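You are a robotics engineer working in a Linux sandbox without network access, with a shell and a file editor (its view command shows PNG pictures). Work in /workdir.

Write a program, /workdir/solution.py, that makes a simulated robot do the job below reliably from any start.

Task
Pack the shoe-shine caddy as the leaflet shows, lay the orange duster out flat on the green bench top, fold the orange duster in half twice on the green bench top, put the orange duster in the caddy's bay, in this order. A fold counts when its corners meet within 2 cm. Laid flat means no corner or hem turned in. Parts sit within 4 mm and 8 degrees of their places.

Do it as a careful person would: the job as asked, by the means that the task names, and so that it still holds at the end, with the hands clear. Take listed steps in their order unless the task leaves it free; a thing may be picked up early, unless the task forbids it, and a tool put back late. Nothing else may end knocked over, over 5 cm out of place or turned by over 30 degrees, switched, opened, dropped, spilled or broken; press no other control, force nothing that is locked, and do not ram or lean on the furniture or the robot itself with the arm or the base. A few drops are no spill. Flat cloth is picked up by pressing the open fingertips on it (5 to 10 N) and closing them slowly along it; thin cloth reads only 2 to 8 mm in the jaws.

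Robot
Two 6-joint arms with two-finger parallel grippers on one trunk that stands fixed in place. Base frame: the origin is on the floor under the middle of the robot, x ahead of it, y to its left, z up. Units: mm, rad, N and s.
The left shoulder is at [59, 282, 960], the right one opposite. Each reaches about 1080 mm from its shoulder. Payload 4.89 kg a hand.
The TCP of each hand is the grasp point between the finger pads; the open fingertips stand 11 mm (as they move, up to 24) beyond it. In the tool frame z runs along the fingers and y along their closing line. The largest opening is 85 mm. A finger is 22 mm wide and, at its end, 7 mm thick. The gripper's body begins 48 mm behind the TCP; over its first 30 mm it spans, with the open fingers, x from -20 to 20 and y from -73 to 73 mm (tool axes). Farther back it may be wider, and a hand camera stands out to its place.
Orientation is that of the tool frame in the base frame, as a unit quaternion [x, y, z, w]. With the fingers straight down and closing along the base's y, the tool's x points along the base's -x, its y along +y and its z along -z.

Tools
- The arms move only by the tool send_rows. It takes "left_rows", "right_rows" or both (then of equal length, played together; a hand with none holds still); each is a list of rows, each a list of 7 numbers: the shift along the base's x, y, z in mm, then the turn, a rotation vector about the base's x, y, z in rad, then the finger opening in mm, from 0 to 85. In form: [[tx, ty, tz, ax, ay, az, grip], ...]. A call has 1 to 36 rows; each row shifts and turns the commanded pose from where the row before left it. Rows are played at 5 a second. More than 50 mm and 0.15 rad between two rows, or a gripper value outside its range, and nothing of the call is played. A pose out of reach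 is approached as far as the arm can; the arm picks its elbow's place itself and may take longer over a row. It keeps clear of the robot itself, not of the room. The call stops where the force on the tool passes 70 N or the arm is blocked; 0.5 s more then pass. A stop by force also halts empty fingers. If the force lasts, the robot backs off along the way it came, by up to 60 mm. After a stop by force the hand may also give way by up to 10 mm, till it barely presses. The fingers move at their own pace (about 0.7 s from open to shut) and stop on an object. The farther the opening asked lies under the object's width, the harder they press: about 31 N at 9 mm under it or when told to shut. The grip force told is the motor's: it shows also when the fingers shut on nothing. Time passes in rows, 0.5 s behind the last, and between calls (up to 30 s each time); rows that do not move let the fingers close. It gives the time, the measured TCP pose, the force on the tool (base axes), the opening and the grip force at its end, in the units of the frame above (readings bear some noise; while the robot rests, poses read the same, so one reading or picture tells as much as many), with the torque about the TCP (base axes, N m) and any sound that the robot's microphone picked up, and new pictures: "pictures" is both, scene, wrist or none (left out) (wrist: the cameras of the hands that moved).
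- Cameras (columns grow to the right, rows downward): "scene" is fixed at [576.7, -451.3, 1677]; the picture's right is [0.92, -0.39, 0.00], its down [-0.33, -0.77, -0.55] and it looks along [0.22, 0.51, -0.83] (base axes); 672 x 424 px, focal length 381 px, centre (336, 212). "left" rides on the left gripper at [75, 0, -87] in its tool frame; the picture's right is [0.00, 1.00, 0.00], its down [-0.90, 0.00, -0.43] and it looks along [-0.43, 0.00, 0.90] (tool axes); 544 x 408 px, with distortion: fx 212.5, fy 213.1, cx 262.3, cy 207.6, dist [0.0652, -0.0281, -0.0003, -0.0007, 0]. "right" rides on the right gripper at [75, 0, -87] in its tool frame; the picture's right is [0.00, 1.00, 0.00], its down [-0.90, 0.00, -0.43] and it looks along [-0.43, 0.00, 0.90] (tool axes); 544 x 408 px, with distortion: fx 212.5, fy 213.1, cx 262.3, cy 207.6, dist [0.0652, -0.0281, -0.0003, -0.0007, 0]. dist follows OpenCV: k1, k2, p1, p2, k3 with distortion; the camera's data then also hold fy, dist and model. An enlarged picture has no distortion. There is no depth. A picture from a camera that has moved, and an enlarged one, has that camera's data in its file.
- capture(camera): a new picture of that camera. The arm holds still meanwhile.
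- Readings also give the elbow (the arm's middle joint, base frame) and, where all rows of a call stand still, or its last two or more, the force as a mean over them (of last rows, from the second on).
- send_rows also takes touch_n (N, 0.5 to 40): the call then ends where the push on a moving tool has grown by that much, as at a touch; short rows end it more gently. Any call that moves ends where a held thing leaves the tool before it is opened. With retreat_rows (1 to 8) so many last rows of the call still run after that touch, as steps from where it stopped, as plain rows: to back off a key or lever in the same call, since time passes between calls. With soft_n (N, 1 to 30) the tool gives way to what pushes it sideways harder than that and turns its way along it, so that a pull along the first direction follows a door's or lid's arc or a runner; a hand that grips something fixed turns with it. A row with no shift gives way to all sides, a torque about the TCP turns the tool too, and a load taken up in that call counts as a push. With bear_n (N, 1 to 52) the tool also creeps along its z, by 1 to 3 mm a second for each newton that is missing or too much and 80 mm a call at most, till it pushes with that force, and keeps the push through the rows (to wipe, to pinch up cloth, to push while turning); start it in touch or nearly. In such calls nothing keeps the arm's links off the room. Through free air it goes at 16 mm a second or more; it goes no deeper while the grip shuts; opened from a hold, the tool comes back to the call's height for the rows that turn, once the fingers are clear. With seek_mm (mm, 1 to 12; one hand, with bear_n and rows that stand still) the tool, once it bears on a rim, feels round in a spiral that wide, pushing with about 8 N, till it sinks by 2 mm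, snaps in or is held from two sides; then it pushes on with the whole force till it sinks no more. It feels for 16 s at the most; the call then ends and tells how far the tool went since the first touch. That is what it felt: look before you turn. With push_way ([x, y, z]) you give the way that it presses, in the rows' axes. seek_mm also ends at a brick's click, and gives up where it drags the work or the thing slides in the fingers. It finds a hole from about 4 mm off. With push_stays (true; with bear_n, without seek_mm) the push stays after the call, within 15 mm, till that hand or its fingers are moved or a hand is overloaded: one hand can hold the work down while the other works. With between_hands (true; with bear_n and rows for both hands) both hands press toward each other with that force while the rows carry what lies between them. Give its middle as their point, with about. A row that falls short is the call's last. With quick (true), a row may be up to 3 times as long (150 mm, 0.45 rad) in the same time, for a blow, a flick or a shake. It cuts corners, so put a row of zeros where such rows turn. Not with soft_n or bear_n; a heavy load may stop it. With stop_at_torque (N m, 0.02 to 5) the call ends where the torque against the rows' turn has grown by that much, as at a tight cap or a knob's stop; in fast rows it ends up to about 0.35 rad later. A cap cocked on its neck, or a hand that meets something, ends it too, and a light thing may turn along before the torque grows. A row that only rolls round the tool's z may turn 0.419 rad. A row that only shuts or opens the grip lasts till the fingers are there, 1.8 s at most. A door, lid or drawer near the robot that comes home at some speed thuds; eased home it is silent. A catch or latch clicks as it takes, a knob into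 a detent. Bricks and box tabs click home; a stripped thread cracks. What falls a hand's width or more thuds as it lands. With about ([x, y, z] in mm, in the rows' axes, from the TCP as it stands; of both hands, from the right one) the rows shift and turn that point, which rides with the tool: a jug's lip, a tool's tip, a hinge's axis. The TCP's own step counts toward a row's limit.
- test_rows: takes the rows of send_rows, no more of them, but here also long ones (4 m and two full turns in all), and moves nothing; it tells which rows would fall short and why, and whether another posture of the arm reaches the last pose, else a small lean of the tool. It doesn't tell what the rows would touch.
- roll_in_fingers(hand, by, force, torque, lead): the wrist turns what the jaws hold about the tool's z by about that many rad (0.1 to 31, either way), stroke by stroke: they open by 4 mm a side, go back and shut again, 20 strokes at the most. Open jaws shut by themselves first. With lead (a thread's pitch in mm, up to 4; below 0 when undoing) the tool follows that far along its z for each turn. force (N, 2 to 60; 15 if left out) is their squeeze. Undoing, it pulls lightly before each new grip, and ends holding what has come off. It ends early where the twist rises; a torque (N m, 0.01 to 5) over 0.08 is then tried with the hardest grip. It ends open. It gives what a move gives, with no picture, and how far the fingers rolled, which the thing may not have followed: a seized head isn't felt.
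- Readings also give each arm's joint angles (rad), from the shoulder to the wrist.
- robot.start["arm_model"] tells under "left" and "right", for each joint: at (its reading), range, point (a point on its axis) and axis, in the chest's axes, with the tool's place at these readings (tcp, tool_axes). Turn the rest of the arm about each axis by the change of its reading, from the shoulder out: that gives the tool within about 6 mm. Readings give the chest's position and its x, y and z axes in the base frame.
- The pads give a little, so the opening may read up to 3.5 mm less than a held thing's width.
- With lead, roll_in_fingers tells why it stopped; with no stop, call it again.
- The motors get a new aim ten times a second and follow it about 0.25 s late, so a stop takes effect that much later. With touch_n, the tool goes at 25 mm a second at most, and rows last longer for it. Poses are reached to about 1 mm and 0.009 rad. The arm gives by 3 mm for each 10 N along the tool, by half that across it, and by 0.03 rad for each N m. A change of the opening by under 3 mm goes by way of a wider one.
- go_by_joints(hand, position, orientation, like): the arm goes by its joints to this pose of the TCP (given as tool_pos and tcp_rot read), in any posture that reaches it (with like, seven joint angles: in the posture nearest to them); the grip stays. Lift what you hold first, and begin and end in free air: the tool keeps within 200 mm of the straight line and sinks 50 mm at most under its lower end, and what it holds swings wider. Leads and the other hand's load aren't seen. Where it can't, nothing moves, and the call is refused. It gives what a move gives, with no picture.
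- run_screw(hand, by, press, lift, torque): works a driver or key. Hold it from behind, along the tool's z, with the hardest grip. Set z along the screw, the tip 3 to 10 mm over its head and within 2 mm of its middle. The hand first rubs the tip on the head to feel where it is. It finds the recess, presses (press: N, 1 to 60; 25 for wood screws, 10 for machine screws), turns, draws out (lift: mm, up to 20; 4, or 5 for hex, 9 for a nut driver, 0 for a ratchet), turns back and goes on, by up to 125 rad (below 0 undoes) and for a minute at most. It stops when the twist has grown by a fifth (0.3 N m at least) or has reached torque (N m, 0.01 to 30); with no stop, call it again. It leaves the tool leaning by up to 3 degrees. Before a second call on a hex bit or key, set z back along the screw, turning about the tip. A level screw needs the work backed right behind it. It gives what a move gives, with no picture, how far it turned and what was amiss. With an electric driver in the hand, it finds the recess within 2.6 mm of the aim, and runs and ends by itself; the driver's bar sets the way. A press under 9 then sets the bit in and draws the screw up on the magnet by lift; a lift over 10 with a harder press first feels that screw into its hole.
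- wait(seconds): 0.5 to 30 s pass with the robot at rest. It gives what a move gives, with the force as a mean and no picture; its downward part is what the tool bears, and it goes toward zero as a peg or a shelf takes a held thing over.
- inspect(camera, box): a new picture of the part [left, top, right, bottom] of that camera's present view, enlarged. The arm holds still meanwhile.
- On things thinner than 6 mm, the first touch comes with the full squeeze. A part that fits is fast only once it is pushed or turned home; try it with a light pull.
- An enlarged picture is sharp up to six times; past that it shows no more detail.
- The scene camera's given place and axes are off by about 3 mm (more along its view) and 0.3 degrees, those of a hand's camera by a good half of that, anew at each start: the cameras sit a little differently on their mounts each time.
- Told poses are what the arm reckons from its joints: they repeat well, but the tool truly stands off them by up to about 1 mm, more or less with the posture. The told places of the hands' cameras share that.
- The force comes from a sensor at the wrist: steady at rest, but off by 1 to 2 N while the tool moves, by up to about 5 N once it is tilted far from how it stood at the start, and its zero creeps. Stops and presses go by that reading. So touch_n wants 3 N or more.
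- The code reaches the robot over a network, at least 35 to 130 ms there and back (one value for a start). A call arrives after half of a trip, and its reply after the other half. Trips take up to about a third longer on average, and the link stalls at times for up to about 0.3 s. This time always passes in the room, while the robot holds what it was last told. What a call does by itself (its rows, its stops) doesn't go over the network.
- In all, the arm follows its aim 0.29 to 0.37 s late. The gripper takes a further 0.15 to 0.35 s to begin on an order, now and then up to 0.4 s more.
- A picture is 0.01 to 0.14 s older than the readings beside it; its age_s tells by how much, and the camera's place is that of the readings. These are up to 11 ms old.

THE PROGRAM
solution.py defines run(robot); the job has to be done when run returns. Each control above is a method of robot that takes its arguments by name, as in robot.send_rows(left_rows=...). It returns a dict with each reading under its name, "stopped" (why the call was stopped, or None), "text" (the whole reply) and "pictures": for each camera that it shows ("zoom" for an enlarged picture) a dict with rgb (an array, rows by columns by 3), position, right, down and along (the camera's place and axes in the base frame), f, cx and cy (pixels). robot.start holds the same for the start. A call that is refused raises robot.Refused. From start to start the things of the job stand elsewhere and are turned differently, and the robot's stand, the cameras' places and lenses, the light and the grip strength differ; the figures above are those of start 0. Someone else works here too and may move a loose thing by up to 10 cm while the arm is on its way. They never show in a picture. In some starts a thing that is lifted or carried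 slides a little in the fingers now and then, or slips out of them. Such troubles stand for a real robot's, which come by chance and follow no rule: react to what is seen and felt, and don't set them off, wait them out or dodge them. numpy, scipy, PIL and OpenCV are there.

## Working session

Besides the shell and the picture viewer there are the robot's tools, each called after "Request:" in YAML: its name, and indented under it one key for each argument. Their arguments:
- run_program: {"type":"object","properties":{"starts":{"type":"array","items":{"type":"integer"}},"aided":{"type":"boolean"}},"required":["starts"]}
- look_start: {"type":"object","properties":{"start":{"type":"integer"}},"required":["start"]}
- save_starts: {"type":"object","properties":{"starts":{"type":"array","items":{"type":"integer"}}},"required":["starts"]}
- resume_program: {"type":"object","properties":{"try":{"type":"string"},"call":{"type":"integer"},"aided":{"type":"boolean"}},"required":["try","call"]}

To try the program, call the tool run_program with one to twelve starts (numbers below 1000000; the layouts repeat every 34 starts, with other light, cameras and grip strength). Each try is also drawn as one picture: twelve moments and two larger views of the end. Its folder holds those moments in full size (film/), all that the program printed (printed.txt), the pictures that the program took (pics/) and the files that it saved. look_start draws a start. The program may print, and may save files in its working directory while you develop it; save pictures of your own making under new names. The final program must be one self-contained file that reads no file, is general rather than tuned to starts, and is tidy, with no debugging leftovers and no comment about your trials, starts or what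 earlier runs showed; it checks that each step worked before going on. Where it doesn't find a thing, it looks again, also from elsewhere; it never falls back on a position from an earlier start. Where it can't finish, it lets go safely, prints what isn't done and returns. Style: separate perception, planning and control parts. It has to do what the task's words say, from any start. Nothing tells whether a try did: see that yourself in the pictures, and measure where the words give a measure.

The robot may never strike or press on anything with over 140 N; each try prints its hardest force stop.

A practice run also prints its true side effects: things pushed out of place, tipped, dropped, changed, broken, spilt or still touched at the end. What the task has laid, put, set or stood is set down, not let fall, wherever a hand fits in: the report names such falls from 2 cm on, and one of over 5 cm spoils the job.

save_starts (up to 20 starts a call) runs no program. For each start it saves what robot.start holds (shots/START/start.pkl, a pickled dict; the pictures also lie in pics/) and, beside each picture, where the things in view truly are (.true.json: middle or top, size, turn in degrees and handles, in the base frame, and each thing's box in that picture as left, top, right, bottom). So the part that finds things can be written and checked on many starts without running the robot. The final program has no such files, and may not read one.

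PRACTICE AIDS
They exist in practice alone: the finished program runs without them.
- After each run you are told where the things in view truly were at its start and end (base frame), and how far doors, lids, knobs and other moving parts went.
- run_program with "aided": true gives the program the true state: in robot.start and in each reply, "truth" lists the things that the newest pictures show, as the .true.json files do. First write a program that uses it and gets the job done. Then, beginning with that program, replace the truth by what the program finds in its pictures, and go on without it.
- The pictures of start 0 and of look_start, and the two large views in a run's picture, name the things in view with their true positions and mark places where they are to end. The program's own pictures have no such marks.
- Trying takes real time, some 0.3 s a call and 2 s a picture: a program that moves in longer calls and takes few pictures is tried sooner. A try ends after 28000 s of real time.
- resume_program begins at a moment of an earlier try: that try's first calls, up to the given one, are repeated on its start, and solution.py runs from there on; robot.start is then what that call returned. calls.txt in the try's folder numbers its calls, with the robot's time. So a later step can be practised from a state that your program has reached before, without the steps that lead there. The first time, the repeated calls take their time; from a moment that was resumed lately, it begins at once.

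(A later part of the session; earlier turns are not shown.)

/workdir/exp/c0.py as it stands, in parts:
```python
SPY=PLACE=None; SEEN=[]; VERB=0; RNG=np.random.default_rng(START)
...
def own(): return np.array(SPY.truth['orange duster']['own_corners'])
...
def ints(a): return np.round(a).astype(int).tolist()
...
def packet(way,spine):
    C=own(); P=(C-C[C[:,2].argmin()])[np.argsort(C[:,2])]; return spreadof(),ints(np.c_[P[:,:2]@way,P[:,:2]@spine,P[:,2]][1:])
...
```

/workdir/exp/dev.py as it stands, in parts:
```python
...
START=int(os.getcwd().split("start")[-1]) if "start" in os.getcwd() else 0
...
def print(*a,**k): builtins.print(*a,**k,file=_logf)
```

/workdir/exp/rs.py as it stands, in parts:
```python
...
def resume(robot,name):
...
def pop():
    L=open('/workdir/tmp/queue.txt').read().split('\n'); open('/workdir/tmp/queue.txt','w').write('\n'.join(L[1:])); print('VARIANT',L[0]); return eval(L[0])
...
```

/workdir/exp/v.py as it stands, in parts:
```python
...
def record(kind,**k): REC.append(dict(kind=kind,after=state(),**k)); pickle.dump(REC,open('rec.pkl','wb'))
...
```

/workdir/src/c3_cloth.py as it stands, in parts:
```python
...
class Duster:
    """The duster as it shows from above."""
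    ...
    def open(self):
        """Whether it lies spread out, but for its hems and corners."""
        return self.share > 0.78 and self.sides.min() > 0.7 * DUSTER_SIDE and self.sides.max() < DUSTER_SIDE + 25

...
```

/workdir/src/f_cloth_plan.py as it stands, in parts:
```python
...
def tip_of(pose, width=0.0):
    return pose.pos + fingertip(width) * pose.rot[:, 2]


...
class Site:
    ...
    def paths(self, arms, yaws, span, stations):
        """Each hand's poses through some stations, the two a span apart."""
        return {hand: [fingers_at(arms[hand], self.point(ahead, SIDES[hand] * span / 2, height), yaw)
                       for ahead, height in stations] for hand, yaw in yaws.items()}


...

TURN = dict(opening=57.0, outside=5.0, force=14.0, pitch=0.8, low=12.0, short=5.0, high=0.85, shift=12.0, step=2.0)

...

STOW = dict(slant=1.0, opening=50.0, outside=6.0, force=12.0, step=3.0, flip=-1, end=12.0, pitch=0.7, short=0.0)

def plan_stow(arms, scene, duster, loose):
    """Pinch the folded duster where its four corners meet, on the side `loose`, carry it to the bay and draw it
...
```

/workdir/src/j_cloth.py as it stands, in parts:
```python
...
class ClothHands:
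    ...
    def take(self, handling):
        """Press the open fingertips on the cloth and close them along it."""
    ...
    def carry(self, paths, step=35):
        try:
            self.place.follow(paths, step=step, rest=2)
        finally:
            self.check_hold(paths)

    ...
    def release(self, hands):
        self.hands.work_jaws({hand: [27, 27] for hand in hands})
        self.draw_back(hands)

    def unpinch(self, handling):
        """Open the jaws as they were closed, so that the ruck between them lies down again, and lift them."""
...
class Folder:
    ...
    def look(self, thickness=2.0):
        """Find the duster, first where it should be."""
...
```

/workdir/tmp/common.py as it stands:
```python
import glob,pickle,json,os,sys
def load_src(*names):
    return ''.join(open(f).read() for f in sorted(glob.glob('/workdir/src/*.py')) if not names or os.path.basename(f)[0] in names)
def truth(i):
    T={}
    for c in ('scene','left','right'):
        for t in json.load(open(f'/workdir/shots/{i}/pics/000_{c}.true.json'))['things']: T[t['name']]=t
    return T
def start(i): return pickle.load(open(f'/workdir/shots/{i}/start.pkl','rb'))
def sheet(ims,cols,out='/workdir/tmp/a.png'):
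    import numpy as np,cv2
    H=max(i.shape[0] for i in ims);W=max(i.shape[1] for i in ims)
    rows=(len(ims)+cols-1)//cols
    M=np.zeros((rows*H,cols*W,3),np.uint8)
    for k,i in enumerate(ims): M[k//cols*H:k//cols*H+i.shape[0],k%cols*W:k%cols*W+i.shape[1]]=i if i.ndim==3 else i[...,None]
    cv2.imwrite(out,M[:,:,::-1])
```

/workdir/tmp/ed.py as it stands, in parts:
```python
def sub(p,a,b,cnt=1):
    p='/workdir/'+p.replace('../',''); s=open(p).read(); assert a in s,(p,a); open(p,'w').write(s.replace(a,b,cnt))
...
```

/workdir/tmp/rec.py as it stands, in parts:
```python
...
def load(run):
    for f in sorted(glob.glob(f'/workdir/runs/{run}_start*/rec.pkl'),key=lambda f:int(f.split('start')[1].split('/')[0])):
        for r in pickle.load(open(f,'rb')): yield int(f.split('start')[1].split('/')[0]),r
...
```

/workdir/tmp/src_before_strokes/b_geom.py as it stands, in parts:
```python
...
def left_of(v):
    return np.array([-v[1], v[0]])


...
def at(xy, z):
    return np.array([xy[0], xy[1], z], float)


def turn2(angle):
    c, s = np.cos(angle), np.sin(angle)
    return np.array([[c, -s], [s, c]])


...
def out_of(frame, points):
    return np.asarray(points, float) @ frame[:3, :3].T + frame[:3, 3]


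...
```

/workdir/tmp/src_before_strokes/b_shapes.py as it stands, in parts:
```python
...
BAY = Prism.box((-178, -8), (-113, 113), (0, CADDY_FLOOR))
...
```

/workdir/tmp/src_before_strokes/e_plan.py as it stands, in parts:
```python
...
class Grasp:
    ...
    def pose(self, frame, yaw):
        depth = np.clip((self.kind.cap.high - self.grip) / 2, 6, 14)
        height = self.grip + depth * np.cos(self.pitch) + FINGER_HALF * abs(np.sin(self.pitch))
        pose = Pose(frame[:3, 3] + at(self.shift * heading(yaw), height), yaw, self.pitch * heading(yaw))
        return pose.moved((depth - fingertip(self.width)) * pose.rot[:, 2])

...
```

```bash
cd /workdir; cat src/e_plan.py; cat exp/cl.py exp/pk.py
```

```text
# ======================================================================================
# Planning: clearance, looks, ways and grasps
# ======================================================================================

LINK_RADII = (66.0, 54.0, 56.0, 48.0)


def skin(piece, spacing):
    """Points over a prism's surface."""
    halves = (piece.half_length, piece.half_width)
    xs, ys, zs = [np.linspace(a, b, 2 + int((b - a) / spacing)) for a, b in
                  [(-half, half) for half in halves] + [(piece.low, piece.high)]]
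    points = np.stack(np.meshgrid(xs, ys, zs), -1).reshape(-1, 3)
    outer = np.any(np.abs(points[:, :2]) >= halves, 1) | np.isin(points[:, 2], (piece.low, piece.high))
    points = points[outer]
    if piece.rounding == piece.half_length:
        radius = np.maximum(np.linalg.norm(points[:, :2], axis=1, keepdims=True), piece.rounding)
        points[:, :2] *= piece.rounding / radius
    return points + at(piece.middle, 0)


@lru_cache
def hand_skin(width):
    fingers = finger_pieces(width)
    return np.vstack([skin(piece, 8) for piece in fingers[:4]]
                     + [skin(piece, 18) for piece in (*fingers[4:], *WRIST_PIECES)])


def gaps_to(arm, pose, width, obstacles, load=None):
    """The gap, up to 40 mm, between each obstacle and the hand, its load or the arm.
    The arm's radii hold a margin already, so its gaps count threefold."""
    if not arm.reaches(pose):
        return np.full(len(obstacles), -np.inf)
    hand = hand_skin(round(width))
    hand = out_of(pose.frame, hand if load is None else np.vstack([hand, load]))
    joints = arm.solve(pose)[1][1:]
    points = np.vstack([hand, np.linspace(joints[:-1], joints[1:], 8).reshape(-1, 3)])
    radii = np.r_[np.zeros(len(hand)), np.tile(LINK_RADII, 8)]
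    weights = np.where(radii > 0, 3.0, 1.0)
    gaps = np.full(len(obstacles), 40.0)
    for i, (frame, piece) in enumerate(obstacles):
        low = points[:, 2] - radii < frame[2, 3] + piece.high + 40
        if low.any():
            gaps[i] = ((piece.distance(into(frame, points[low])) - radii[low]) * weights[low]).min(initial=40.0)
    return gaps


def clearance(arm, pose, width, obstacles, load=None):
    return gaps_to(arm, pose, width, obstacles, load).min()


def parked_pose(arm, scene):
    """Where a hand waits on its own side: drawn back, or stretched out to keep the elbow low."""
    poses = [Pose(at(arm.base[:2] + (ahead, inward * arm.side), z))
             for ahead, inward, z in ((330, -60, 1120), (400, 40, 1080), (780, -20, 990), (480, 190, 1020))]
    return next((pose for pose in poses if clearance(arm, pose, 85, scene.room() + scene.leaflet) > 30), poses[-1])


def arm_pieces(arm, pose):
    """An arm with its hand, as obstacles for the other one."""
    upright = pose.frame @ FINGERS_DOWN
    pieces = [(upright, piece) for piece in HAND_BULK]
    places = arm.solve(pose)[1]
    for a, b, radius in zip(places, places[1:], (LINK_RADII[0], *LINK_RADII)):
        tilt = unit(np.cross(UP, b - a)) * np.arccos(unit(b - a)[2])
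        pieces.append((frame_at(a, turn=tilt), Prism.disc(radius, -radius / 2, np.linalg.norm(b - a) + radius / 2)))
    return pieces


def obstacles_for(arms, scene, hand, but=None, other_at=None):
    """All that a hand has to keep clear of while the other one is at a pose, or parked."""
    arm = arms[other(hand)]
    return scene.things(but) + scene.room() + [TRUNK] + arm_pieces(arm, other_at or parked_pose(arm, scene))


def hover(arm, pose):
    """The pose from which the hand goes straight down to this one, or None."""
    return next((above for above in (pose.moved(rise * UP) for rise in (65, 45, 30)) if arm.reaches(above)), None)


def strain(arm, pose):
    """A cost for standing near the end of the arm's reach or of the wrist's roll."""
    joints = arm.solve(pose)[0]
    return 20 * max(0.6 - joints[2], 0) + 2 * max(abs(joints[5]) - 2.2, 0) + 10 * max(0.5 - np.sin(joints[4]), 0)


def wound(arm, pose):
    """The pose with its yaw counted so that the wrist's roll is within its range."""
    pan = angle_of(pose.pos - arm.base)
    return replace(pose, yaw=pan + wrap(pose.yaw - pan + 0.25 * arm.side) - 0.25 * arm.side)


def look_poses(arm, target, distance, obstacles, turn=0.0):
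    """Poses from which the hand's camera sees a point, the steepest views first."""
    outward = unit((target - arm.base)[:2])
    for lean in sorted(np.arange(-0.6, 1.3, 0.06), key=abs):
        pose = Pose(np.zeros(3), angle_of(outward) + turn, lean * outward)
        pose = pose.moved(target - pose.rot @ (CAMERA_IN_TOOL + distance * unit((-0.06, 0, 1))))
        if clearance(arm, pose, 85, obstacles) > 25 and strain(arm, pose) < 4:
            yield wound(arm, pose)


def stations(start, way):
    """Closely spaced poses along a way."""
    for a, b in zip([start, *way], way):
        count = 1 + int(max(np.linalg.norm(b.pos - a.pos) / 25, a.turn_to(b) / 0.15))
        yield from (a.toward(b, (i + 1) / count) for i in range(count))


def way_is_clear(arm, start, way, width, obstacles, load=None, margin=12.0):
    """Whether a way keeps the margin from each obstacle, or at least the gap that its ends have."""
    first, last = (gaps_to(arm, end, width, obstacles, load) for end in (start, way[-1]))
    needed = np.minimum(np.minimum(first, last) - 1, margin) if arm.reaches(start) else np.minimum(last - 1, 5)
    return all((gaps_to(arm, pose, width, obstacles, load) > needed).all() for pose in stations(start, way))


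def hub_pose(arm, start, goal, inward=0.0):
    """A pose in free air between two others, half-way out from the shoulder."""
    middle = start.toward(goal, 0.5)
    out = turn2(inward * arm.side) @ unit((middle.pos - arm.base)[:2])
    return Pose(at(arm.base[:2] + 540 * out, 1050), middle.yaw)


def ways_between(arm, start, goal):
    """Ways for the empty hand, the simple ones first."""
    highest = max(start.pos[2], goal.pos[2])
    if min(start.pos[2], goal.pos[2]) > BENCH_Z + 150:
        yield [goal]
    for z in (highest, highest + 60, highest + 160):
        yield [start.at_height(z), goal.at_height(z), goal]
    for inward, rise in itertools.product((0.0, 0.3), (80.0, 0.0)):
        for hubs in ([(start, goal)], [(start, start), (goal, goal)]):
            yield [start.moved(rise * UP), *(hub_pose(arm, *ends, inward) for ends in hubs),
                   goal.moved(rise * UP), goal]
    chance = np.random.default_rng(0)
    for _ in range(300):
        poses = [start.toward(goal, share) for share in np.sort(chance.random(chance.integers(1, 3)))]
        yield [Pose(at(pose.pos[:2] + chance.normal(0, 130, 2), chance.uniform(900, 1120)),
                    pose.yaw + chance.normal(0, 0.3), pose.lean * chance.random()) for pose in poses] + [goal]


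def plan_way(arm, start, goal, width, obstacles):
    """Poses that lead the empty hand to the goal; the simplest clear way, or None."""
    return next((way for way in ways_between(arm, start, goal)
                 if way_is_clear(arm, start, way, width, obstacles, margin=20)), None)


def plan_carry(arm, start, goal, width, obstacles, load):
    """Poses that carry a load to the goal, keeping it upright and no higher than needed; or None."""
    def level(z, pull):
        leans = [turn2(-pose.yaw) @ pose.lean for pose in (start, goal)]
        for share in np.linspace(0, 1, 5 + int(abs(goal.yaw - start.yaw) / 0.3)):
            pose = start.toward(goal, share)
            xy = pose.pos[:2] + pull * np.sin(np.pi * share) * unit((arm.base - pose.pos)[:2])
            pose = Pose(at(xy, z), pose.yaw, turn2(pose.yaw) @ (leans[0] + share * (leans[1] - leans[0])))
            if 0 < share < 1 or arm.reaches(pose):
                yield pose

    lowest = max(start.pos[2], goal.pos[2])
    for rise, pull in itertools.product((0, 20, 45, 90), (0, 80, -80, 180)):
        way = [*level(lowest + rise, pull), goal]
        if way_is_clear(arm, start, way, width, obstacles, load):
            return way
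    return None


@dataclass(frozen=True)
class Grasp:
    """How a hand holds an upright part: the jaws close level, the fingers lean along them by pitch."""
    hand: str
    kind: Kind
    pitch: float
    grip: float
    shift: float = 0.0  # from the part's middle, along the hand's heading

    @property
    def width(self):
        return self.kind.width_at(self.grip)

    def pose(self, frame, yaw):
        depth = np.clip((self.kind.cap.high - self.grip) / 2, 6, 14)
        height = self.grip + depth * np.cos(self.pitch) + FINGER_HALF * abs(np.sin(self.pitch))
        pose = Pose(frame[:3, 3] + at(self.shift * heading(yaw), height), yaw, self.pitch * heading(yaw))
        return pose.moved((depth - fingertip(self.width)) * pose.rot[:, 2])

    @property
    def hold(self):
        """The part's frame in the tool frame."""
        return np.linalg.inv(self.pose(np.eye(4), 0.0).frame)


@dataclass
class Stand:
    """A hand at a part that stands, to take it up or to let it go."""
    grasp: Grasp
    frame: np.ndarray
    pose: Pose
    opening: float
    tip: float
    cost: float

    def carried_to(self, frame):
        """The same stand for a frame close by."""
        moved = frame @ np.linalg.inv(self.frame) @ self.pose.frame
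        return replace(self, frame=frame, pose=Pose.from_rot(moved[:3, 3], moved[:3, :3], self.pose.yaw))


def tipped(pose, frame, angle):
    """The pose changed so that a brush, instead of sitting at this frame, leans half-way in its slot."""
    if not angle:
        return pose
    edge = out_of(frame, (0, -np.sign(angle) * BRUSH.foot.half_width, 0))
    lifted = edge + 4 * UP + 0.4 * np.sign(angle) * frame[:3, 1]
    turn = frame_at(lifted, turn=angle * frame[:3, 0]) @ frame_at(-edge) @ pose.frame
    return Pose.from_rot(turn[:3, 3], turn[:3, :3], pose.yaw)


def plan_stands(arm, grasp, frame, obstacles, gaps, tips=(0.0,)):
    """The ways in which a grasp fits at a frame, best first. gaps are the wished-for gaps between
    each pad and the part, the widest first; tips are the angles that the part may lean by."""
    yaws = yaw_of(frame) + np.arange(0, 2 * np.pi, np.pi / 12 if grasp.kind.round else np.pi)
    high = [(where, piece) for where, piece in obstacles if piece.high > 100]
    near = [(where, piece) for where, piece in obstacles
            if piece.high > 100 or piece.distance(into(where, frame[:3, 3])) < 260]
    tall = [(where, piece) for where, piece in near if where[2, 3] + piece.high > frame[2, 3] + grasp.grip - 1]
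    stands = []
    for yaw, tip in itertools.product(yaws, tips):
        pose = wound(arm, tipped(grasp.pose(frame, yaw), frame, tip))
        above = arm.reaches(pose) and hover(arm, pose)
        if not above or clearance(arm, above, 60, high) < 10:
            continue
        for narrowed, gap in enumerate(gaps):
            opening = grasp.width + 2 * gap
            if clearance(arm, pose, opening, near) > 2.2:
                room = clearance(arm, pose, opening, tall)
                cost = (max(9 - room, 0) ** 2 / 4 + 2 * narrowed + 3 * grasp.pitch ** 2 + 40 * abs(tip) + 300 * tip ** 2
                        + abs(grasp.shift) / 15 + (grasp.hand == "left") + strain(arm, pose))
                stands.append(Stand(grasp, frame, pose, opening, tip, cost))
                break
    return sorted(stands, key=lambda stand: stand.cost)


def load_points(hold, kind):
    return out_of(hold, skin(kind.foot, 12))


@dataclass
class Transfer:
    """A part's trip in one hand, to its seat or to a spot where it can be taken up anew."""
    pick: Stand
    put: Stand
    seats: bool

    @property
    def cost(self):
        return self.pick.cost + self.put.cost + 0.6 * abs(self.put.pose.yaw - self.pick.pose.yaw)


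class TransferPlanner:
    """Finds the next trip of a part toward its seat."""

    PITCHES = (0.0, 0.25, -0.25, 0.45, -0.45, 0.62, -0.62, 0.8, -0.8, 1.0, -1.0)
    PICK_GAPS, PUT_GAPS = (11.0, 7.0, 4.0), (4.0, 2.5)

    def __init__(self, arms, scene, part):
        self.arms, self.scene, self.part = arms, scene, part
        self.obstacles = {hand: obstacles_for(arms, scene, hand, but=part) for hand in HANDS}
        shifts = (0.0,) if part.kind.round else (0.0, 30.0)
        self.grasps = [Grasp(hand, part.kind, pitch, grip, -shift * np.sign(pitch)) for pitch in self.PITCHES
                       for hand in HANDS for grip in part.kind.grips for shift in shifts if pitch or not shift]
        self.picks = lru_cache(lambda grasp: self.stands(grasp, part.frame, self.PICK_GAPS))
        self.seats = lru_cache(lambda grasp: self.stands(grasp, scene.seat(part), self.PUT_GAPS, seated=True))

    def stands(self, grasp, frame, gaps, seated=False):
        tips = np.arange(-12, 13) * 0.025 if seated and not grasp.kind.round else (0.0,)
        return plan_stands(self.arms[grasp.hand], grasp, frame, self.obstacles[grasp.hand], gaps, tips)

    def can_carry(self, trip):
        grasp = trip.pick.grasp
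        arm = self.arms[grasp.hand]
        return plan_carry(arm, hover(arm, trip.pick.pose), hover(arm, trip.put.pose), grasp.width,
                          self.obstacles[grasp.hand], load_points(grasp.hold, grasp.kind)) is not None

    def best_of(self, trips, tries):
        return next(filter(self.can_carry, sorted(trips, key=lambda trip: trip.cost)[:tries]), None)

    def seating_cost(self):
        best = 1e3
        for grasp in self.grasps:
            if 3 * grasp.pitch ** 2 + (grasp.hand == "left") < best - 1:
                best = min([best, *(stand.cost for stand in self.seats(grasp))])
        return best

    def direct(self):
        trips = []
        for grasp in self.grasps:
            if not trips or 6 * grasp.pitch ** 2 < min(trip.cost for trip in trips):
                trips += [Transfer(pick, put, True) for pick in self.picks(grasp)[:8]
                          for put in self.seats(grasp)[:8]]
        return self.best_of(trips, 20)

    def spots(self):
        """Free spots to stand the part on: the roomiest by the caddy's right side, then the bay."""
        scene = self.scene
        spots = out_of(scene.caddy, Grid((-180, -340), (120, -170), 30.0).points(0).reshape(-1, 3))
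        spots = spots[scene.on_bench(spots[:, :2], 55)]
        room = np.min([piece.distance(into(frame, spots + 10 * UP))
                       for frame, piece in scene.things(but=self.part)], 0)
        roomy = [i for i in np.argsort(-room)[:6] if room[i] > self.part.kind.foot.half_length + 10]
        in_bay = [out_of(scene.caddy, at(BAY.middle, CADDY_FLOOR) + (0, y, 0)) for y in (0, -35, 35)]
        return [*spots[roomy], *([] if self.part.kind is DAUBER else in_bay)]

    def by_relay(self):
        """The first of two trips, and the cost of both."""
        def cheapest(stands_for):
            grasps = [grasp for grasp in self.grasps if stands_for(grasp)]
            return sorted(grasps, key=lambda grasp: stands_for(grasp)[0].cost)[:5]

        firsts, seconds = cheapest(self.picks), cheapest(self.seats)
        best, best_cost = None, np.inf
        if not (firsts and seconds):
            return best, best_cost
        yaws = [0.0] if self.part.kind.round else np.arange(0, np.pi, np.pi / 6)
        for spot in self.spots():
            for frame in (frame_at(spot, yaw) for yaw in yaws):
                onward = [pick.cost + self.seats(grasp)[0].cost for grasp in seconds
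                          for pick in self.stands(grasp, frame, self.PICK_GAPS)[:1]]
                trips = [Transfer(pick, put, False) for grasp in firsts if onward
                         for put in self.stands(grasp, frame, self.PUT_GAPS)[:4] for pick in self.picks(grasp)[:4]]
                trip = self.best_of([trip for trip in trips if trip.cost + min(onward) < best_cost - 3], 3)
                if trip:
                    best, best_cost = trip, trip.cost + min(onward)
        return best, best_cost

    def plan(self):
        direct = self.direct()
        if direct and (direct.cost < 22 or self.part.relayed):
            return direct
        relay, cost = self.by_relay()
        return relay if relay and (direct is None or cost + 12 < direct.cost) else direct


def choose_next(arms, scene, parts):
    """Of the parts of one step, that which would be hardest to seat after the others."""
    def cost(part, others_first):
        copies = {one: replace(one, packed=one.packed or (others_first and one in parts and one is not part))
                  for one in scene.parts}
        return TransferPlanner(arms, replace(scene, parts=list(copies.values())), copies[part]).seating_cost()

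    return max(parts, key=lambda part: cost(part, True) - cost(part, False)) if len(parts) > 1 else parts[0]
import os
START=int(os.getcwd().split('start')[-1]); VAR=START//34
def P(x,y,z,yaw=0,lean=(0,0)): return Pose(np.array([x,y,z],float),yaw,np.array(lean,float))
def reach(H,h,pose,way=None):
    a=H.arms[h]
    for t in np.arange(0,1.2,0.04):
        w=unit((pose.pos-a.base)[:2])
        if way is not None: w=way*np.sign(way@w)
        p=replace(pose,lean=w*t)
        if a.reaches(p): return p
    print('UNREACHABLE',h,pose); return pose
def bench(R):
    b=np.array(R.truth['green bench top']['top']); return b[0]-355,b[1]
def look(H,h,c,z=1060):
    H.move({h:[reach(H,h,P(c[0]+10,c[1],z))]},opening={h:85}); v=H.enlarged(h,[100,0,425,240]); H.robot.duster()
    x0,by=bench(H.robot); g=Grid([x0,by+14],[x0+480,by+520],1.0); im=v.sample(v.rgb,g.points(742))
    m=(orangeness(im)>0.03)&(im[...,2]<0.6*im[...,0]); m=ndimage.binary_opening(ndimage.binary_fill_holes(m))
    o=trace_outline(m,g); print('     area',int(np.sqrt(cv2.contourArea(o.astype(np.float32)))),'rect',np.round(cv2.minAreaRect(o.astype(np.float32))[1]))
    return find_corners(o)
def touch(H,h,zmax=772):
    for i in range(3):
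        H.move({h:[H.pose(h).at_height(750)]},touch_n=4,step=10)
        if H.pose(h).pos[2]<zmax: break
def pinch(H,hs,w,force=7,n=3):
    for h in hs: touch(H,h)
    H.work_jaws({h:[w,*np.linspace(w,8,n+1)[1:]] for h in hs},bear_n=force); H.robot.show('bear',*hs)
    H.work_jaws({h:[0,0] for h in hs}); H.robot.show('pinched',*hs)
def ny(a,ref=0): return ref+wrap(a-ref,np.pi)
def match(cs,p): return min(cs,key=lambda k:np.linalg.norm(k.tip-np.array(p[:2])))
SPY=PLACE=None
np.set_printoptions(precision=1,suppress=True,linewidth=200)
def note(tag,part=None,*a):
    R=SPY; t=R.truth.get(part.name) if part else None; head=f"[{R.n} {R.last['clock']}] {tag} {part.name if part else ''}"
    if tag=='pick':
        fr,found,st=a; g=st.grasp
        print(head,f"{g.hand} pitch {g.pitch} grip {g.grip} yaw {st.pose.yaw:.2f} open {st.opening} found {found:.2f} moved",fr[:2,3]-part.frame[:2,3],'err',fr[:2,3]-t['centre'][:2] if t else None, '' if part.kind.round or not t else f"{np.degrees(wrap(yaw_of(fr)-np.radians(t['yaw']),np.pi)):.1f}")
    elif tag=='gripped': print(head,R.last[a[0]+'_gripper_width'],R.last[a[0]+'_gripper_force'],R.last[a[0]+'_force'])
    elif tag=='held':
        hold,found,st=a; g=st.grasp; pose=PLACE.hands.pose(g.hand); nom=pose.frame@g.hold; now=pose.frame@hold
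        mid=np.array([0,0,part.kind.cap.high/2+.25])
        print(head,f'found {found:.2f} yaw {pose.yaw:.2f} tip {st.tip:.2f} foot shift',now[:3,3]-nom[:3,3],f'tilt {np.degrees(np.arccos(min(1,now[:3,2]@nom[:3,2]))):.1f}','true',(t['centre']-out_of(nom,mid),t['tilt']) if t else None)
        R.extra.append((R.n,part.name,pose.frame,g.hold,PLACE.hands.mounts[g.hand],PLACE.hands.width(g.hand),t))
    elif tag=='caddy': print(head,f'found {a[1]:.2f} moved',a[0][:2,3]-PLACE.scene.caddy[:2,3],f'yaw {np.degrees(yaw_of(a[0])):.2f}')
    elif tag in('down','seek','slide'): print(head,PLACE.hands.pose(a[0]).pos-a[1].pos,R.last[a[0]+'_force'],R.last[a[0]+'_ft_torque'],(a[2] or '')[:30])
    elif tag=='surveyed': print(head,[(p.name[:3]+p.name[-3:],None if p.frame is None else np.round(np.linalg.norm(p.frame[:2,3]-R.truth[p.name]['centre'][:2]),1).item()) for p in PLACE.scene.loose if p.frame is None or np.linalg.norm(p.frame[:2,3]-R.truth[p.name]['centre'][:2])>4])
    elif tag=='left':
        PLACE.hands.close_up(a[0],out_of(PLACE.scene.seat(part),part.kind.foot.corners*1.5)); t=R.truth[part.name]; c=R.truth['shoe-shine caddy']
        print(head,'true in caddy',turn2(-np.radians(c['yaw']+90))@(np.array(t['centre'][:2])-c['centre'][:2])-part.hole,'foot',t['foot_top_z'][0],'tilt',t['tilt'],'caddy',c['centre'][:2],c['yaw'])
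    else: print(head,*a)
def run(robot):
    global SPY,PLACE
    SPY=R=Spy(robot); PLACE=place=Workplace(R); R.extra=[]; sc=place.scene
    try:
        place.get_bearings(); x0,by=bench(R)
        print('bench err',sc.bench-[x0,by-695],'caddy err',sc.caddy[:2,3]-[x0+220,by-110],'leaflet',[(f[:2,3],round(np.degrees(yaw_of(f)),1),p.half_width) for f,p in sc.leaflet[1:]],R.truth.get('leaflet',{}).get('centre'))
        place.calibrate('right'); print('mount',place.hands.mounts['right'][:3,3],'caddy err',sc.caddy[:2,3]-[x0+220,by-110])
        Packer(place).pack()
    except Trouble as e: print('GAVE UP',e)
    finally:
        pickle.dump(R.extra,open('extra.pkl','wb')); R.save(); print('real',time.time()-R.t0)
```

```bash
cd /workdir; for r in runs/06[0-9]_start* runs/07[0-5]_start*; do if grep -q -E "STOWED|VARIANT" $r/dev.txt 2>/dev/null; then echo "== $r"; grep -E "VARIANT|STOWED|FOLD2|hang|PAT" $r/dev.txt | tail -6; fi; done; cat tmp/hang.py; cat tmp/st.py
```

```text
== runs/060_start2
VARIANT dict(side='K',opening=58)
STOWED corner spread 56 [[-8, 23, 10], [20, 45, 11], [-12, -1, 13]]
== runs/061_start2
VARIANT dict(side='D',shift=35,opening=58)
STOWED corner spread 31 [[11, 4, 7], [11, -2, 9], [9, -3, 29]]
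== runs/064_start4
FOLD2 SPREAD 49 xy 45 [[-3, -1, 1], [-32, 32, 19], [12, 32, 20]]
STOWED SPREAD 214 xy 214 [[8, 8, 0], [24, -20, 23], [-179, 47, 25]] wall -18 turn 8
PAT SPREAD 222 xy 221 [[5, 9, 0], [25, -30, 6], [-185, 41, 26]]
== runs/067_start10
FOLD2 [10, 24, 19] SPREAD 19 xy 19 [[-5, -3, 2], [-17, 4, 5], [2, 5, 9]]
FOLD2 [0, 0, 0] SPREAD 14 xy 13 [[-6, -1, 2], [-11, 2, 3], [2, 6, 8]]
STOWED SPREAD 17 xy 13 [[-4, -7, 0], [-12, -6, 10], [-8, -4, 11]] wall -14 turn 2
== runs/067_start14
FOLD2 [40, 27, 21] SPREAD 35 xy 27 [[-15, 9, 0], [4, 18, 12], [-7, 26, 23]]
FOLD2 [0, 0, 0] SPREAD 24 xy 21 [[-16, -7, 1], [-8, 12, 9], [-6, 11, 13]]
STOWED SPREAD 194 xy 194 [[-11, -2, 3], [122, 138, 12], [104, 151, 12]] wall -18 turn 0
== runs/067_start16
FOLD2 [10, 26, 14] SPREAD 17 xy 10 [[0, 0, 2], [-5, 2, 3], [-10, -1, 13]]
FOLD2 [0, 0, 0] SPREAD 9 xy 6 [[1, 0, 2], [-4, 0, 3], [-3, 4, 7]]
STOWED SPREAD 22 xy 21 [[-4, -3, 0], [0, 13, 0], [-3, -8, 7]] wall -16 turn 0
STOWED SPREAD 30 xy 27 [[4, -5, 0], [3, 17, 0], [8, -10, 11]] wall -6 turn 3
== runs/067_start2
FOLD2 [70, 31, 29] SPREAD 38 xy 38 [[-12, -14, 3], [-9, -12, 3], [-37, -4, 4]]
FOLD2 [0, 0, 0] SPREAD 26 xy 26 [[-3, -15, 0], [-3, -12, 1], [-15, -21, 4]]
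STOWED SPREAD 35 xy 35 [[-1, 4, 3], [12, -29, 4], [8, -13, 14]] wall -22 turn 0
== runs/067_start3
FOLD2 [67, 59, 15] SPREAD 98 xy 94 [[3, 11, 4], [-1, 1, 4], [-83, 50, 26]]
FOLD2 [0, 0, 0] SPREAD 13 xy 9 [[-1, 7, 2], [-1, -1, 2], [-7, 6, 10]]
STOWED SPREAD 29 xy 20 [[-3, 8, 6], [14, 13, 17], [-2, 9, 27]] wall -2 turn -13
== runs/067_start4
FOLD2 [0, 41, 13] SPREAD 20 xy 19 [[-12, 11, 4], [-6, 8, 6], [-18, 11, 7]]
FOLD2 [0, 0, 7] SPREAD 17 xy 15 [[-10, 12, 7], [-14, 9, 9], [-2, 9, 11]]
STOWED SPREAD 28 xy 28 [[9, -4, 8], [8, 13, 13], [-4, -7, 14]] wall -28 turn -10
== runs/067_start7
FOLD2 [0, 0, 13] SPREAD 17 xy 15 [[3, 2, 1], [4, 6, 2], [-10, 0, 11]]
STOWED SPREAD 30 xy 28 [[-14, 12, 0], [-13, 11, 3], [-9, -15, 10]] wall -14 turn 8
STOWED SPREAD 35 xy 35 [[-14, 11, 0], [-15, 10, 3], [-6, -22, 4]] wall -10 turn 3
== runs/068_start7
VARIANT dict(corner=(1,1))
hang [[-87, -51, -46], [-76, -42, -45], [-67, -54, -49], [-80, 25, -95]] None
STOWED SPREAD 49 xy 48 [[-21, -30, 0], [-42, -9, 0], [-5, -38, 12]]
== runs/069_start10
VARIANT dict(corner=(1,1))
hang [[-46, -77, -47], [21, -42, -52], [-16, -90, -21], [-31, -79, -43]] None
STOWED SPREAD 20 xy 16 [[0, 8, 2], [4, -8, 13], [4, -4, 14]]
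== runs/070_start7
VARIANT dict(corner=(1,-1),end=35.,slant=.9)
hang [[-1, -3, 11], [0, -1, 7], [12, 11, 22], [2, 0, 3]] None
STOWED SPREAD 27 xy 24 [[4, -12, 2], [-13, -3, 3], [-13, -21, 11]]
== runs/071_start10
VARIANT dict(corner=(1,-1),end=35.,slant=.9)
hang [[-2, -3, 1], [5, 5, 10], [0, -1, 21], [0, -1, 12]] None
STOWED SPREAD 16 xy 16 [[-11, -12, 0], [-5, -7, 0], [1, -12, 6]]
== runs/072_start7
VARIANT dict(corner=(1,-1),end=25.,slant=.9,opening=38.)
hang [[1, 0, 0], [-2, -3, 8], [0, -1, 17], [87, 99, -142]] None
STOWED SPREAD 191 xy 190 [[-3, -4, 1], [-1, -5, 3], [-190, 3, 20]]
== runs/073_start10
VARIANT dict(corner=(1,-1),end=25.,slant=.9,opening=38.)
hang [[83, -52, -159], [5, 4, 5], [-4, -5, 3], [1, 0, 6]] None
STOWED SPREAD 60 xy 54 [[42, -23, 16], [52, -15, 25], [51, -12, 28]]
== runs/074_start7
VARIANT dict(pitch=.7)
== runs/075_start10
VARIANT dict(pitch=.7)
# hang.py run_start ... : scene crops while hanging/laid and the last zoom
from common import *
exec(load_src('a','b'))
ims=[]
for r in sys.argv[1:]:
    d=glob.glob(f'/workdir/runs/{r}_*')[0]; L=pickle.load(open(d+'/log.pkl','rb'))
    for n,c,p,t in L:
        T=[x for x in t if x['name']=='orange duster']
        if not T: continue
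        v=View(p); m=np.array(T[0].get('centre',T[0].get('middle'))); px=v.project(m[None])[0]; R=130*v.focal[0]/np.linalg.norm(m-v.origin)
        M=np.float32([[190/R,0,190-px[0]*190/R],[0,190/R,190-px[1]*190/R]]); im=cv2.warpAffine(p['rgb'],M,(380,380),flags=cv2.INTER_CUBIC)
        for q in v.project(np.array(T[0]['own_corners'])): cv2.circle(im,tuple(int(x) for x in M@[*q,1]),2,(0,0,255),-1)
        cv2.putText(im,f'{r}/{n}',(2,14),0,.5,(255,255,0)); ims.append(im)
sheet(ims,int(os.environ.get('C',3)))
# st.py cols w run kinds [cond]: plain pictures with true corners
from sh import *
cols,w,run,kind=int(sys.argv[1]),int(sys.argv[2]),sys.argv[3],sys.argv[4].split(','); ims=[]
for s,r,n,v,z,d,C in views(run,kind,*sys.argv[5:]):
    way=r['way']; c=d.tips.mean(0); R=105; k=2*R/w
    u,x=np.mgrid[R:-R:-k,R:-R:-k]; P=c+u[...,None]*way+x[...,None]*left_of(way)
    im=v.sample(v.rgb,np.dstack([P,0*u+z])).copy()
    def px(q): return np.int32([(R-(q[...,:2]-c)@left_of(way))/k,(R-(q[...,:2]-c)@way)/k]).T
    cv2.polylines(im,[px(d.outline)],True,(0,255,255))
    for q in C:
        p=px(q); cv2.circle(im,tuple(map(int,p)),2,(0,0,255),-1); cv2.putText(im,f'{q[2]-z+8:.0f}',(int(p[0])+2,int(p[1])+12),0,.4,(255,255,255))
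    cv2.putText(im,f"{s}/{n} {r['kind']} {r.get('corner','')}",(2,len(im)-4),0,.5,(0,0,255)); ims.append(im)
sheet(ims,cols)
```

```bash
cd /workdir; python3 - <<'E'
import json
t=json.load(open('shots/7/pics/000_scene.true.json'))
print(t.keys())
for x in t['things']:
    if 'duster' in x['name'] or 'caddy' in x['name']: print(x)
E
tail -30 runs/075_start10/printed.txt; ls runs/075_start10
```

```text
dict_keys(['time_s', 'things'])
{'name': 'orange duster', 'centre': [666.0, 179.0, 759.0], 'corners': [[560.0, 170.0, 765.0], [728.0, 145.0, 742.0], [745.0, 238.0, 744.0], [583.0, 270.0, 750.0]], 'top_z': 795.0, 'own_corners': [[754.0, 207.0, 745.0], [728.0, 145.0, 742.0], [691.0, 134.0, 754.0], [583.0, 270.0, 750.0]], 'lies_open': 0.3, 'box': [211, 329, 292, 414]}
{'name': "caddy's bay", 'top': [602.0, -60.0, 752.0], 'size': [226.0, 170.0], 'yaw': -90.0}
{'name': 'shoe-shine caddy', 'centre': [695.0, -60.0, 758.0], 'size': [240.0, 370.0, 36.0], 'yaw': -90.0, 'tilt': 0, 'foot_top_z': [740.0, 776.0], 'box': [211, 187, 392, 343]}
Traceback (most recent call last):
  File "solution.py", line 2628, in run
    try: experiment(robot)
         ~~~~~~~~~~^^^^^^^
  File "solution.py", line 2640, in experiment
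    hd=plan_stow(F.arms,F.scene,d,way-spine); (h,p),=hd.pinches.items(); C=F.cloth
                                                     ^^^^^^^^^^
AttributeError: 'NoneType' object has no attribute 'pinches'
calls.txt
dev.txt
film
film.png
hist.pkl
log.pkl
pics
printed.txt
seen.pkl
solution.py
```

```bash
cd /workdir/tmp; python3 - <<'E'
from ed import *
sub('src/f_cloth_plan.py','STOW = dict(slant=1.0, opening=50.0, outside=6.0, force=12.0, step=3.0, flip=-1, end=12.0, pitch=0.7, short=0.0)','STOW = dict(slant=0.9, opening=50.0, outside=6.0, force=12.0, step=3.0, flip=1, end=35.0, pitch=0.0, short=0.0, closed=0)')
sub('src/f_cloth_plan.py','TURN = dict(opening=57.0','TURN = dict(opening=48.0')
E
cd ..; cat > exp/x1.py <<'E'
def experiment(robot):
    V=pop(); STOW.update(V)
    F=resume(robot,f'067_start{START}'); N={7:109,10:124,16:178,3:185,4:189,14:162,2:198}[START]
    r=[r for r in pickle.load(open(f'/workdir/runs/067_start{START}/rec.pkl','rb')) if r['after']['n']==N][0]
    way,spine=r['way'],r['spine']; o=[x for x in pickle.load(open(f'/workdir/runs/067_start{START}/seen.pkl','rb')) if x[0]==N][0][1]
    d=Duster(o); CUR['w']=0; sg=-1 if STOW['closed'] else 1
    hd=plan_stow(F.arms,F.scene,d,sg*(way-spine)); (h,p),=hd.pinches.items(); C=F.cloth
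    C.take(hd); C.carry({h:hd.paths[h][:6]},step=25); SPY.capture(camera='scene'); print('hang',ints(own()-tip_of(F.hands.pose(h))))
    C.carry({h:hd.paths[h][6:]},step=25); SPY.capture(camera='scene')
    out=-sg*turn2(hd.paths[h][-1].yaw-hd.grips[h].yaw)@p.inward; print('LAID',*packet(out,left_of(out)))
    if V.get('rel'): C.release([h])
    else: C.unpinch(hd)
    F.expected=out_of(F.scene.caddy,at(BAY.middle,0))[:2]
    d=F.look(8); record('stow',way=out,corner=V); print('STOWED',*packet(out,left_of(out)),'z',ints(own()[:,2].min()-753))
E
cat tmp/s8.py; printf "dict(closed=1,end=20.,slant=1.0)\ndict(closed=1,end=20.,slant=1.0)\n" > tmp/queue.txt; ./mk.sh exp/c0.py exp/v.py exp/rs.py exp/x1.py
```

```text
from s1 import *
for i,N in ((7,109),(10,124),(2,198),(4,189)):
    sc=scene_of(i); s=start(i); arms={h:Arm(s,h) for h in HANDS}
    r=[r for r in pickle.load(open(f'/workdir/runs/067_start{i}/rec.pkl','rb')) if r['after']['n']==N][0]
    d=Duster([x for x in pickle.load(open(f'/workdir/runs/067_start{i}/seen.pkl','rb')) if x[0]==N][0][1]); out=[]
    for p in (0,.3,.45,.6):
      for sh in (0,10):
        STOW.update(pitch=p,short=sh); h=plan_stow(arms,sc,d,r['way']-r['spine']); out.append((p,sh,h and (list(h.grips)[0][0],round(float(h.cost),1))))
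    print(i,*out)
built
```

Request:
resume_program:
  try: "067_start7"
  call: 109
  aided: true

```text
start 7: the program ran to its end; ended at 284 s after 17 calls; force stops 0; side effects: none; picture: runs/078_start7/film.png
truly, at the start (base frame, mm): black wax tin middle [837.0, -463.0, 753.0], turned -159.0 degrees; brown wax tin middle [562.0, -348.0, 753.0], turned -112.0 degrees; cream wax tin middle [734.0, -258.0, 753.0], turned 116.0 degrees; black dauber middle [832.0, -368.0, 768.0], turned 126.0 degrees; brown dauber middle [544.0, -481.0, 768.0], turned -160.0 degrees; cream dauber middle [617.0, -239.0, 768.0], turned 125.0 degrees; blue cream pot middle [700.0, -456.0, 763.0], turned 93.0 degrees; red cream pot middle [538.0, -425.0, 763.0], turned 82.0 degrees; black buffing brush middle [820.0, -282.0, 758.0], turned -72.0 degrees; brown buffing brush middle [895.0, -339.0, 758.0], turned -90.0 degrees; orange duster middle [666.0, 179.0, 759.0], its own corners [[754.0, 207.0, 745.0], [728.0, 145.0, 742.0], [691.0, 134.0, 754.0], [583.0, 270.0, 750.0]], 30% lying open; green bench top top [830.0, 50.0, 740.0], turned -90.0 degrees; caddy's bay top [602.0, -60.0, 752.0], turned -90.0 degrees; shoe-shine caddy middle [695.0, -60.0, 758.0], turned -90.0 degrees
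truly, at the end (base frame, mm): black wax tin middle [837.0, -463.0, 753.0], turned -159.0 degrees; brown wax tin middle [562.0, -348.0, 753.0], turned -112.0 degrees; cream wax tin middle [734.0, -258.0, 753.0], turned 116.0 degrees; black dauber middle [832.0, -368.0, 768.0], turned 126.0 degrees; cream dauber middle [617.0, -239.0, 768.0], turned 125.0 degrees; blue cream pot middle [700.0, -456.0, 763.0], turned 93.0 degrees; red cream pot middle [538.0, -425.0, 763.0], turned 82.0 degrees; black buffing brush middle [820.0, -282.0, 758.0], turned -72.0 degrees; brown buffing brush middle [895.0, -339.0, 758.0], turned -90.0 degrees; orange duster middle [625.0, -46.0, 769.0], its own corners [[717.0, -48.0, 766.0], [659.0, -74.0, 753.0], [679.0, -97.0, 771.0], [702.0, -7.0, 781.0]], 20% lying open; green bench top top [830.0, 50.0, 740.0], turned -90.0 degrees; caddy's bay top [602.0, -60.0, 752.0], turned -90.0 degrees; shoe-shine caddy middle [695.0, -60.0, 758.0], turned -90.0 degrees
```

Request:
resume_program:
  try: "067_start10"
  call: 124
  aided: true

```text
start 10: the program ran to its end; ended at 305 s after 17 calls; force stops 0; side effects: none; picture: runs/079_start10/film.png
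truly, at the start (base frame, mm): black wax tin middle [805.0, -442.0, 753.0], turned 154.0 degrees; brown wax tin middle [693.0, -393.0, 753.0], turned 144.0 degrees; cream wax tin middle [698.0, -171.0, 753.0], turned 87.0 degrees; black dauber middle [673.0, -299.0, 768.0], turned 36.0 degrees; brown dauber middle [613.0, -183.0, 768.0], turned 88.0 degrees; cream dauber middle [884.0, -366.0, 768.0], turned 140.0 degrees; blue cream pot middle [558.0, -225.0, 763.0], turned -58.0 degrees; red cream pot middle [620.0, -315.0, 763.0], turned -85.0 degrees; black buffing brush middle [796.0, -203.0, 758.0], turned -148.0 degrees; brown buffing brush middle [771.0, -303.0, 758.0], turned -15.0 degrees; orange duster middle [632.0, 310.0, 759.0], its own corners [[712.0, 373.0, 754.0], [700.0, 288.0, 753.0], [634.0, 184.0, 744.0], [522.0, 362.0, 748.0]], 34% lying open; green bench top top [830.0, 100.0, 740.0], turned -90.0 degrees; caddy's bay top [602.0, -10.0, 752.0], turned -90.0 degrees; shoe-shine caddy middle [695.0, -10.0, 758.0], turned -90.0 degrees
truly, at the end (base frame, mm): black wax tin middle [805.0, -442.0, 753.0], turned 154.0 degrees; brown wax tin middle [693.0, -393.0, 753.0], turned 144.0 degrees; cream wax tin middle [698.0, -171.0, 753.0], turned 87.0 degrees; black dauber middle [673.0, -299.0, 768.0], turned 36.0 degrees; brown dauber middle [613.0, -183.0, 768.0], turned 88.0 degrees; cream dauber middle [884.0, -366.0, 768.0], turned 140.0 degrees; blue cream pot middle [558.0, -225.0, 763.0], turned -58.0 degrees; red cream pot middle [620.0, -315.0, 763.0], turned -85.0 degrees; black buffing brush middle [796.0, -203.0, 758.0], turned -148.0 degrees; brown buffing brush middle [771.0, -303.0, 758.0], turned -15.0 degrees; orange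 duster middle [596.0, -2.0, 768.0], its own corners [[636.0, -45.0, 753.0], [659.0, -42.0, 753.0], [617.0, -55.0, 757.0], [633.0, -56.0, 757.0]], 22% lying open; green bench top top [830.0, 100.0, 740.0], turned -90.0 degrees; caddy's bay top [602.0, -10.0, 752.0], turned -90.0 degrees; shoe-shine caddy middle [695.0, -10.0, 758.0], turned -90.0 degrees
```

```bash
cd /workdir; cat runs/078*/dev.txt runs/079*/dev.txt; cd tmp; C=3 python3 hang.py 078 079
```

```text
VARIANT dict(closed=1,end=20.,slant=1.0)
[6] pinched l:- w4.0 g30
hang [[53, 26, -133], [2, 38, -147], [26, 14, -142], [44, 76, -146]]
LAID SPREAD 92 xy 92 [[24, 59, 15], [30, 0, 17], [-14, 80, 27]]
[17] seen 0.18/0.2 3:0.3 -:0.3 -:0.2 2:0.1 
STOWED SPREAD 93 xy 93 [[24, 59, 13], [30, -3, 18], [-15, 78, 28]] z 0
real 79.6072850227356
VARIANT dict(closed=1,end=20.,slant=1.0)
[6] pinched l:- w3.2 g24
hang [[-25, 20, -148], [16, 3, -134], [-35, 5, -144], [-30, 10, -148]]
LAID SPREAD 45 xy 45 [[15, 18, 0], [4, -11, 3], [-7, -21, 4]]
[17] seen 0.22/0.22 -:0.6 1:0.5 -:0.5 -:0.1 
STOWED SPREAD 44 xy 44 [[14, 18, 0], [-6, -20, 4], [6, -10, 4]] z 0
real 66.1304669380188
```

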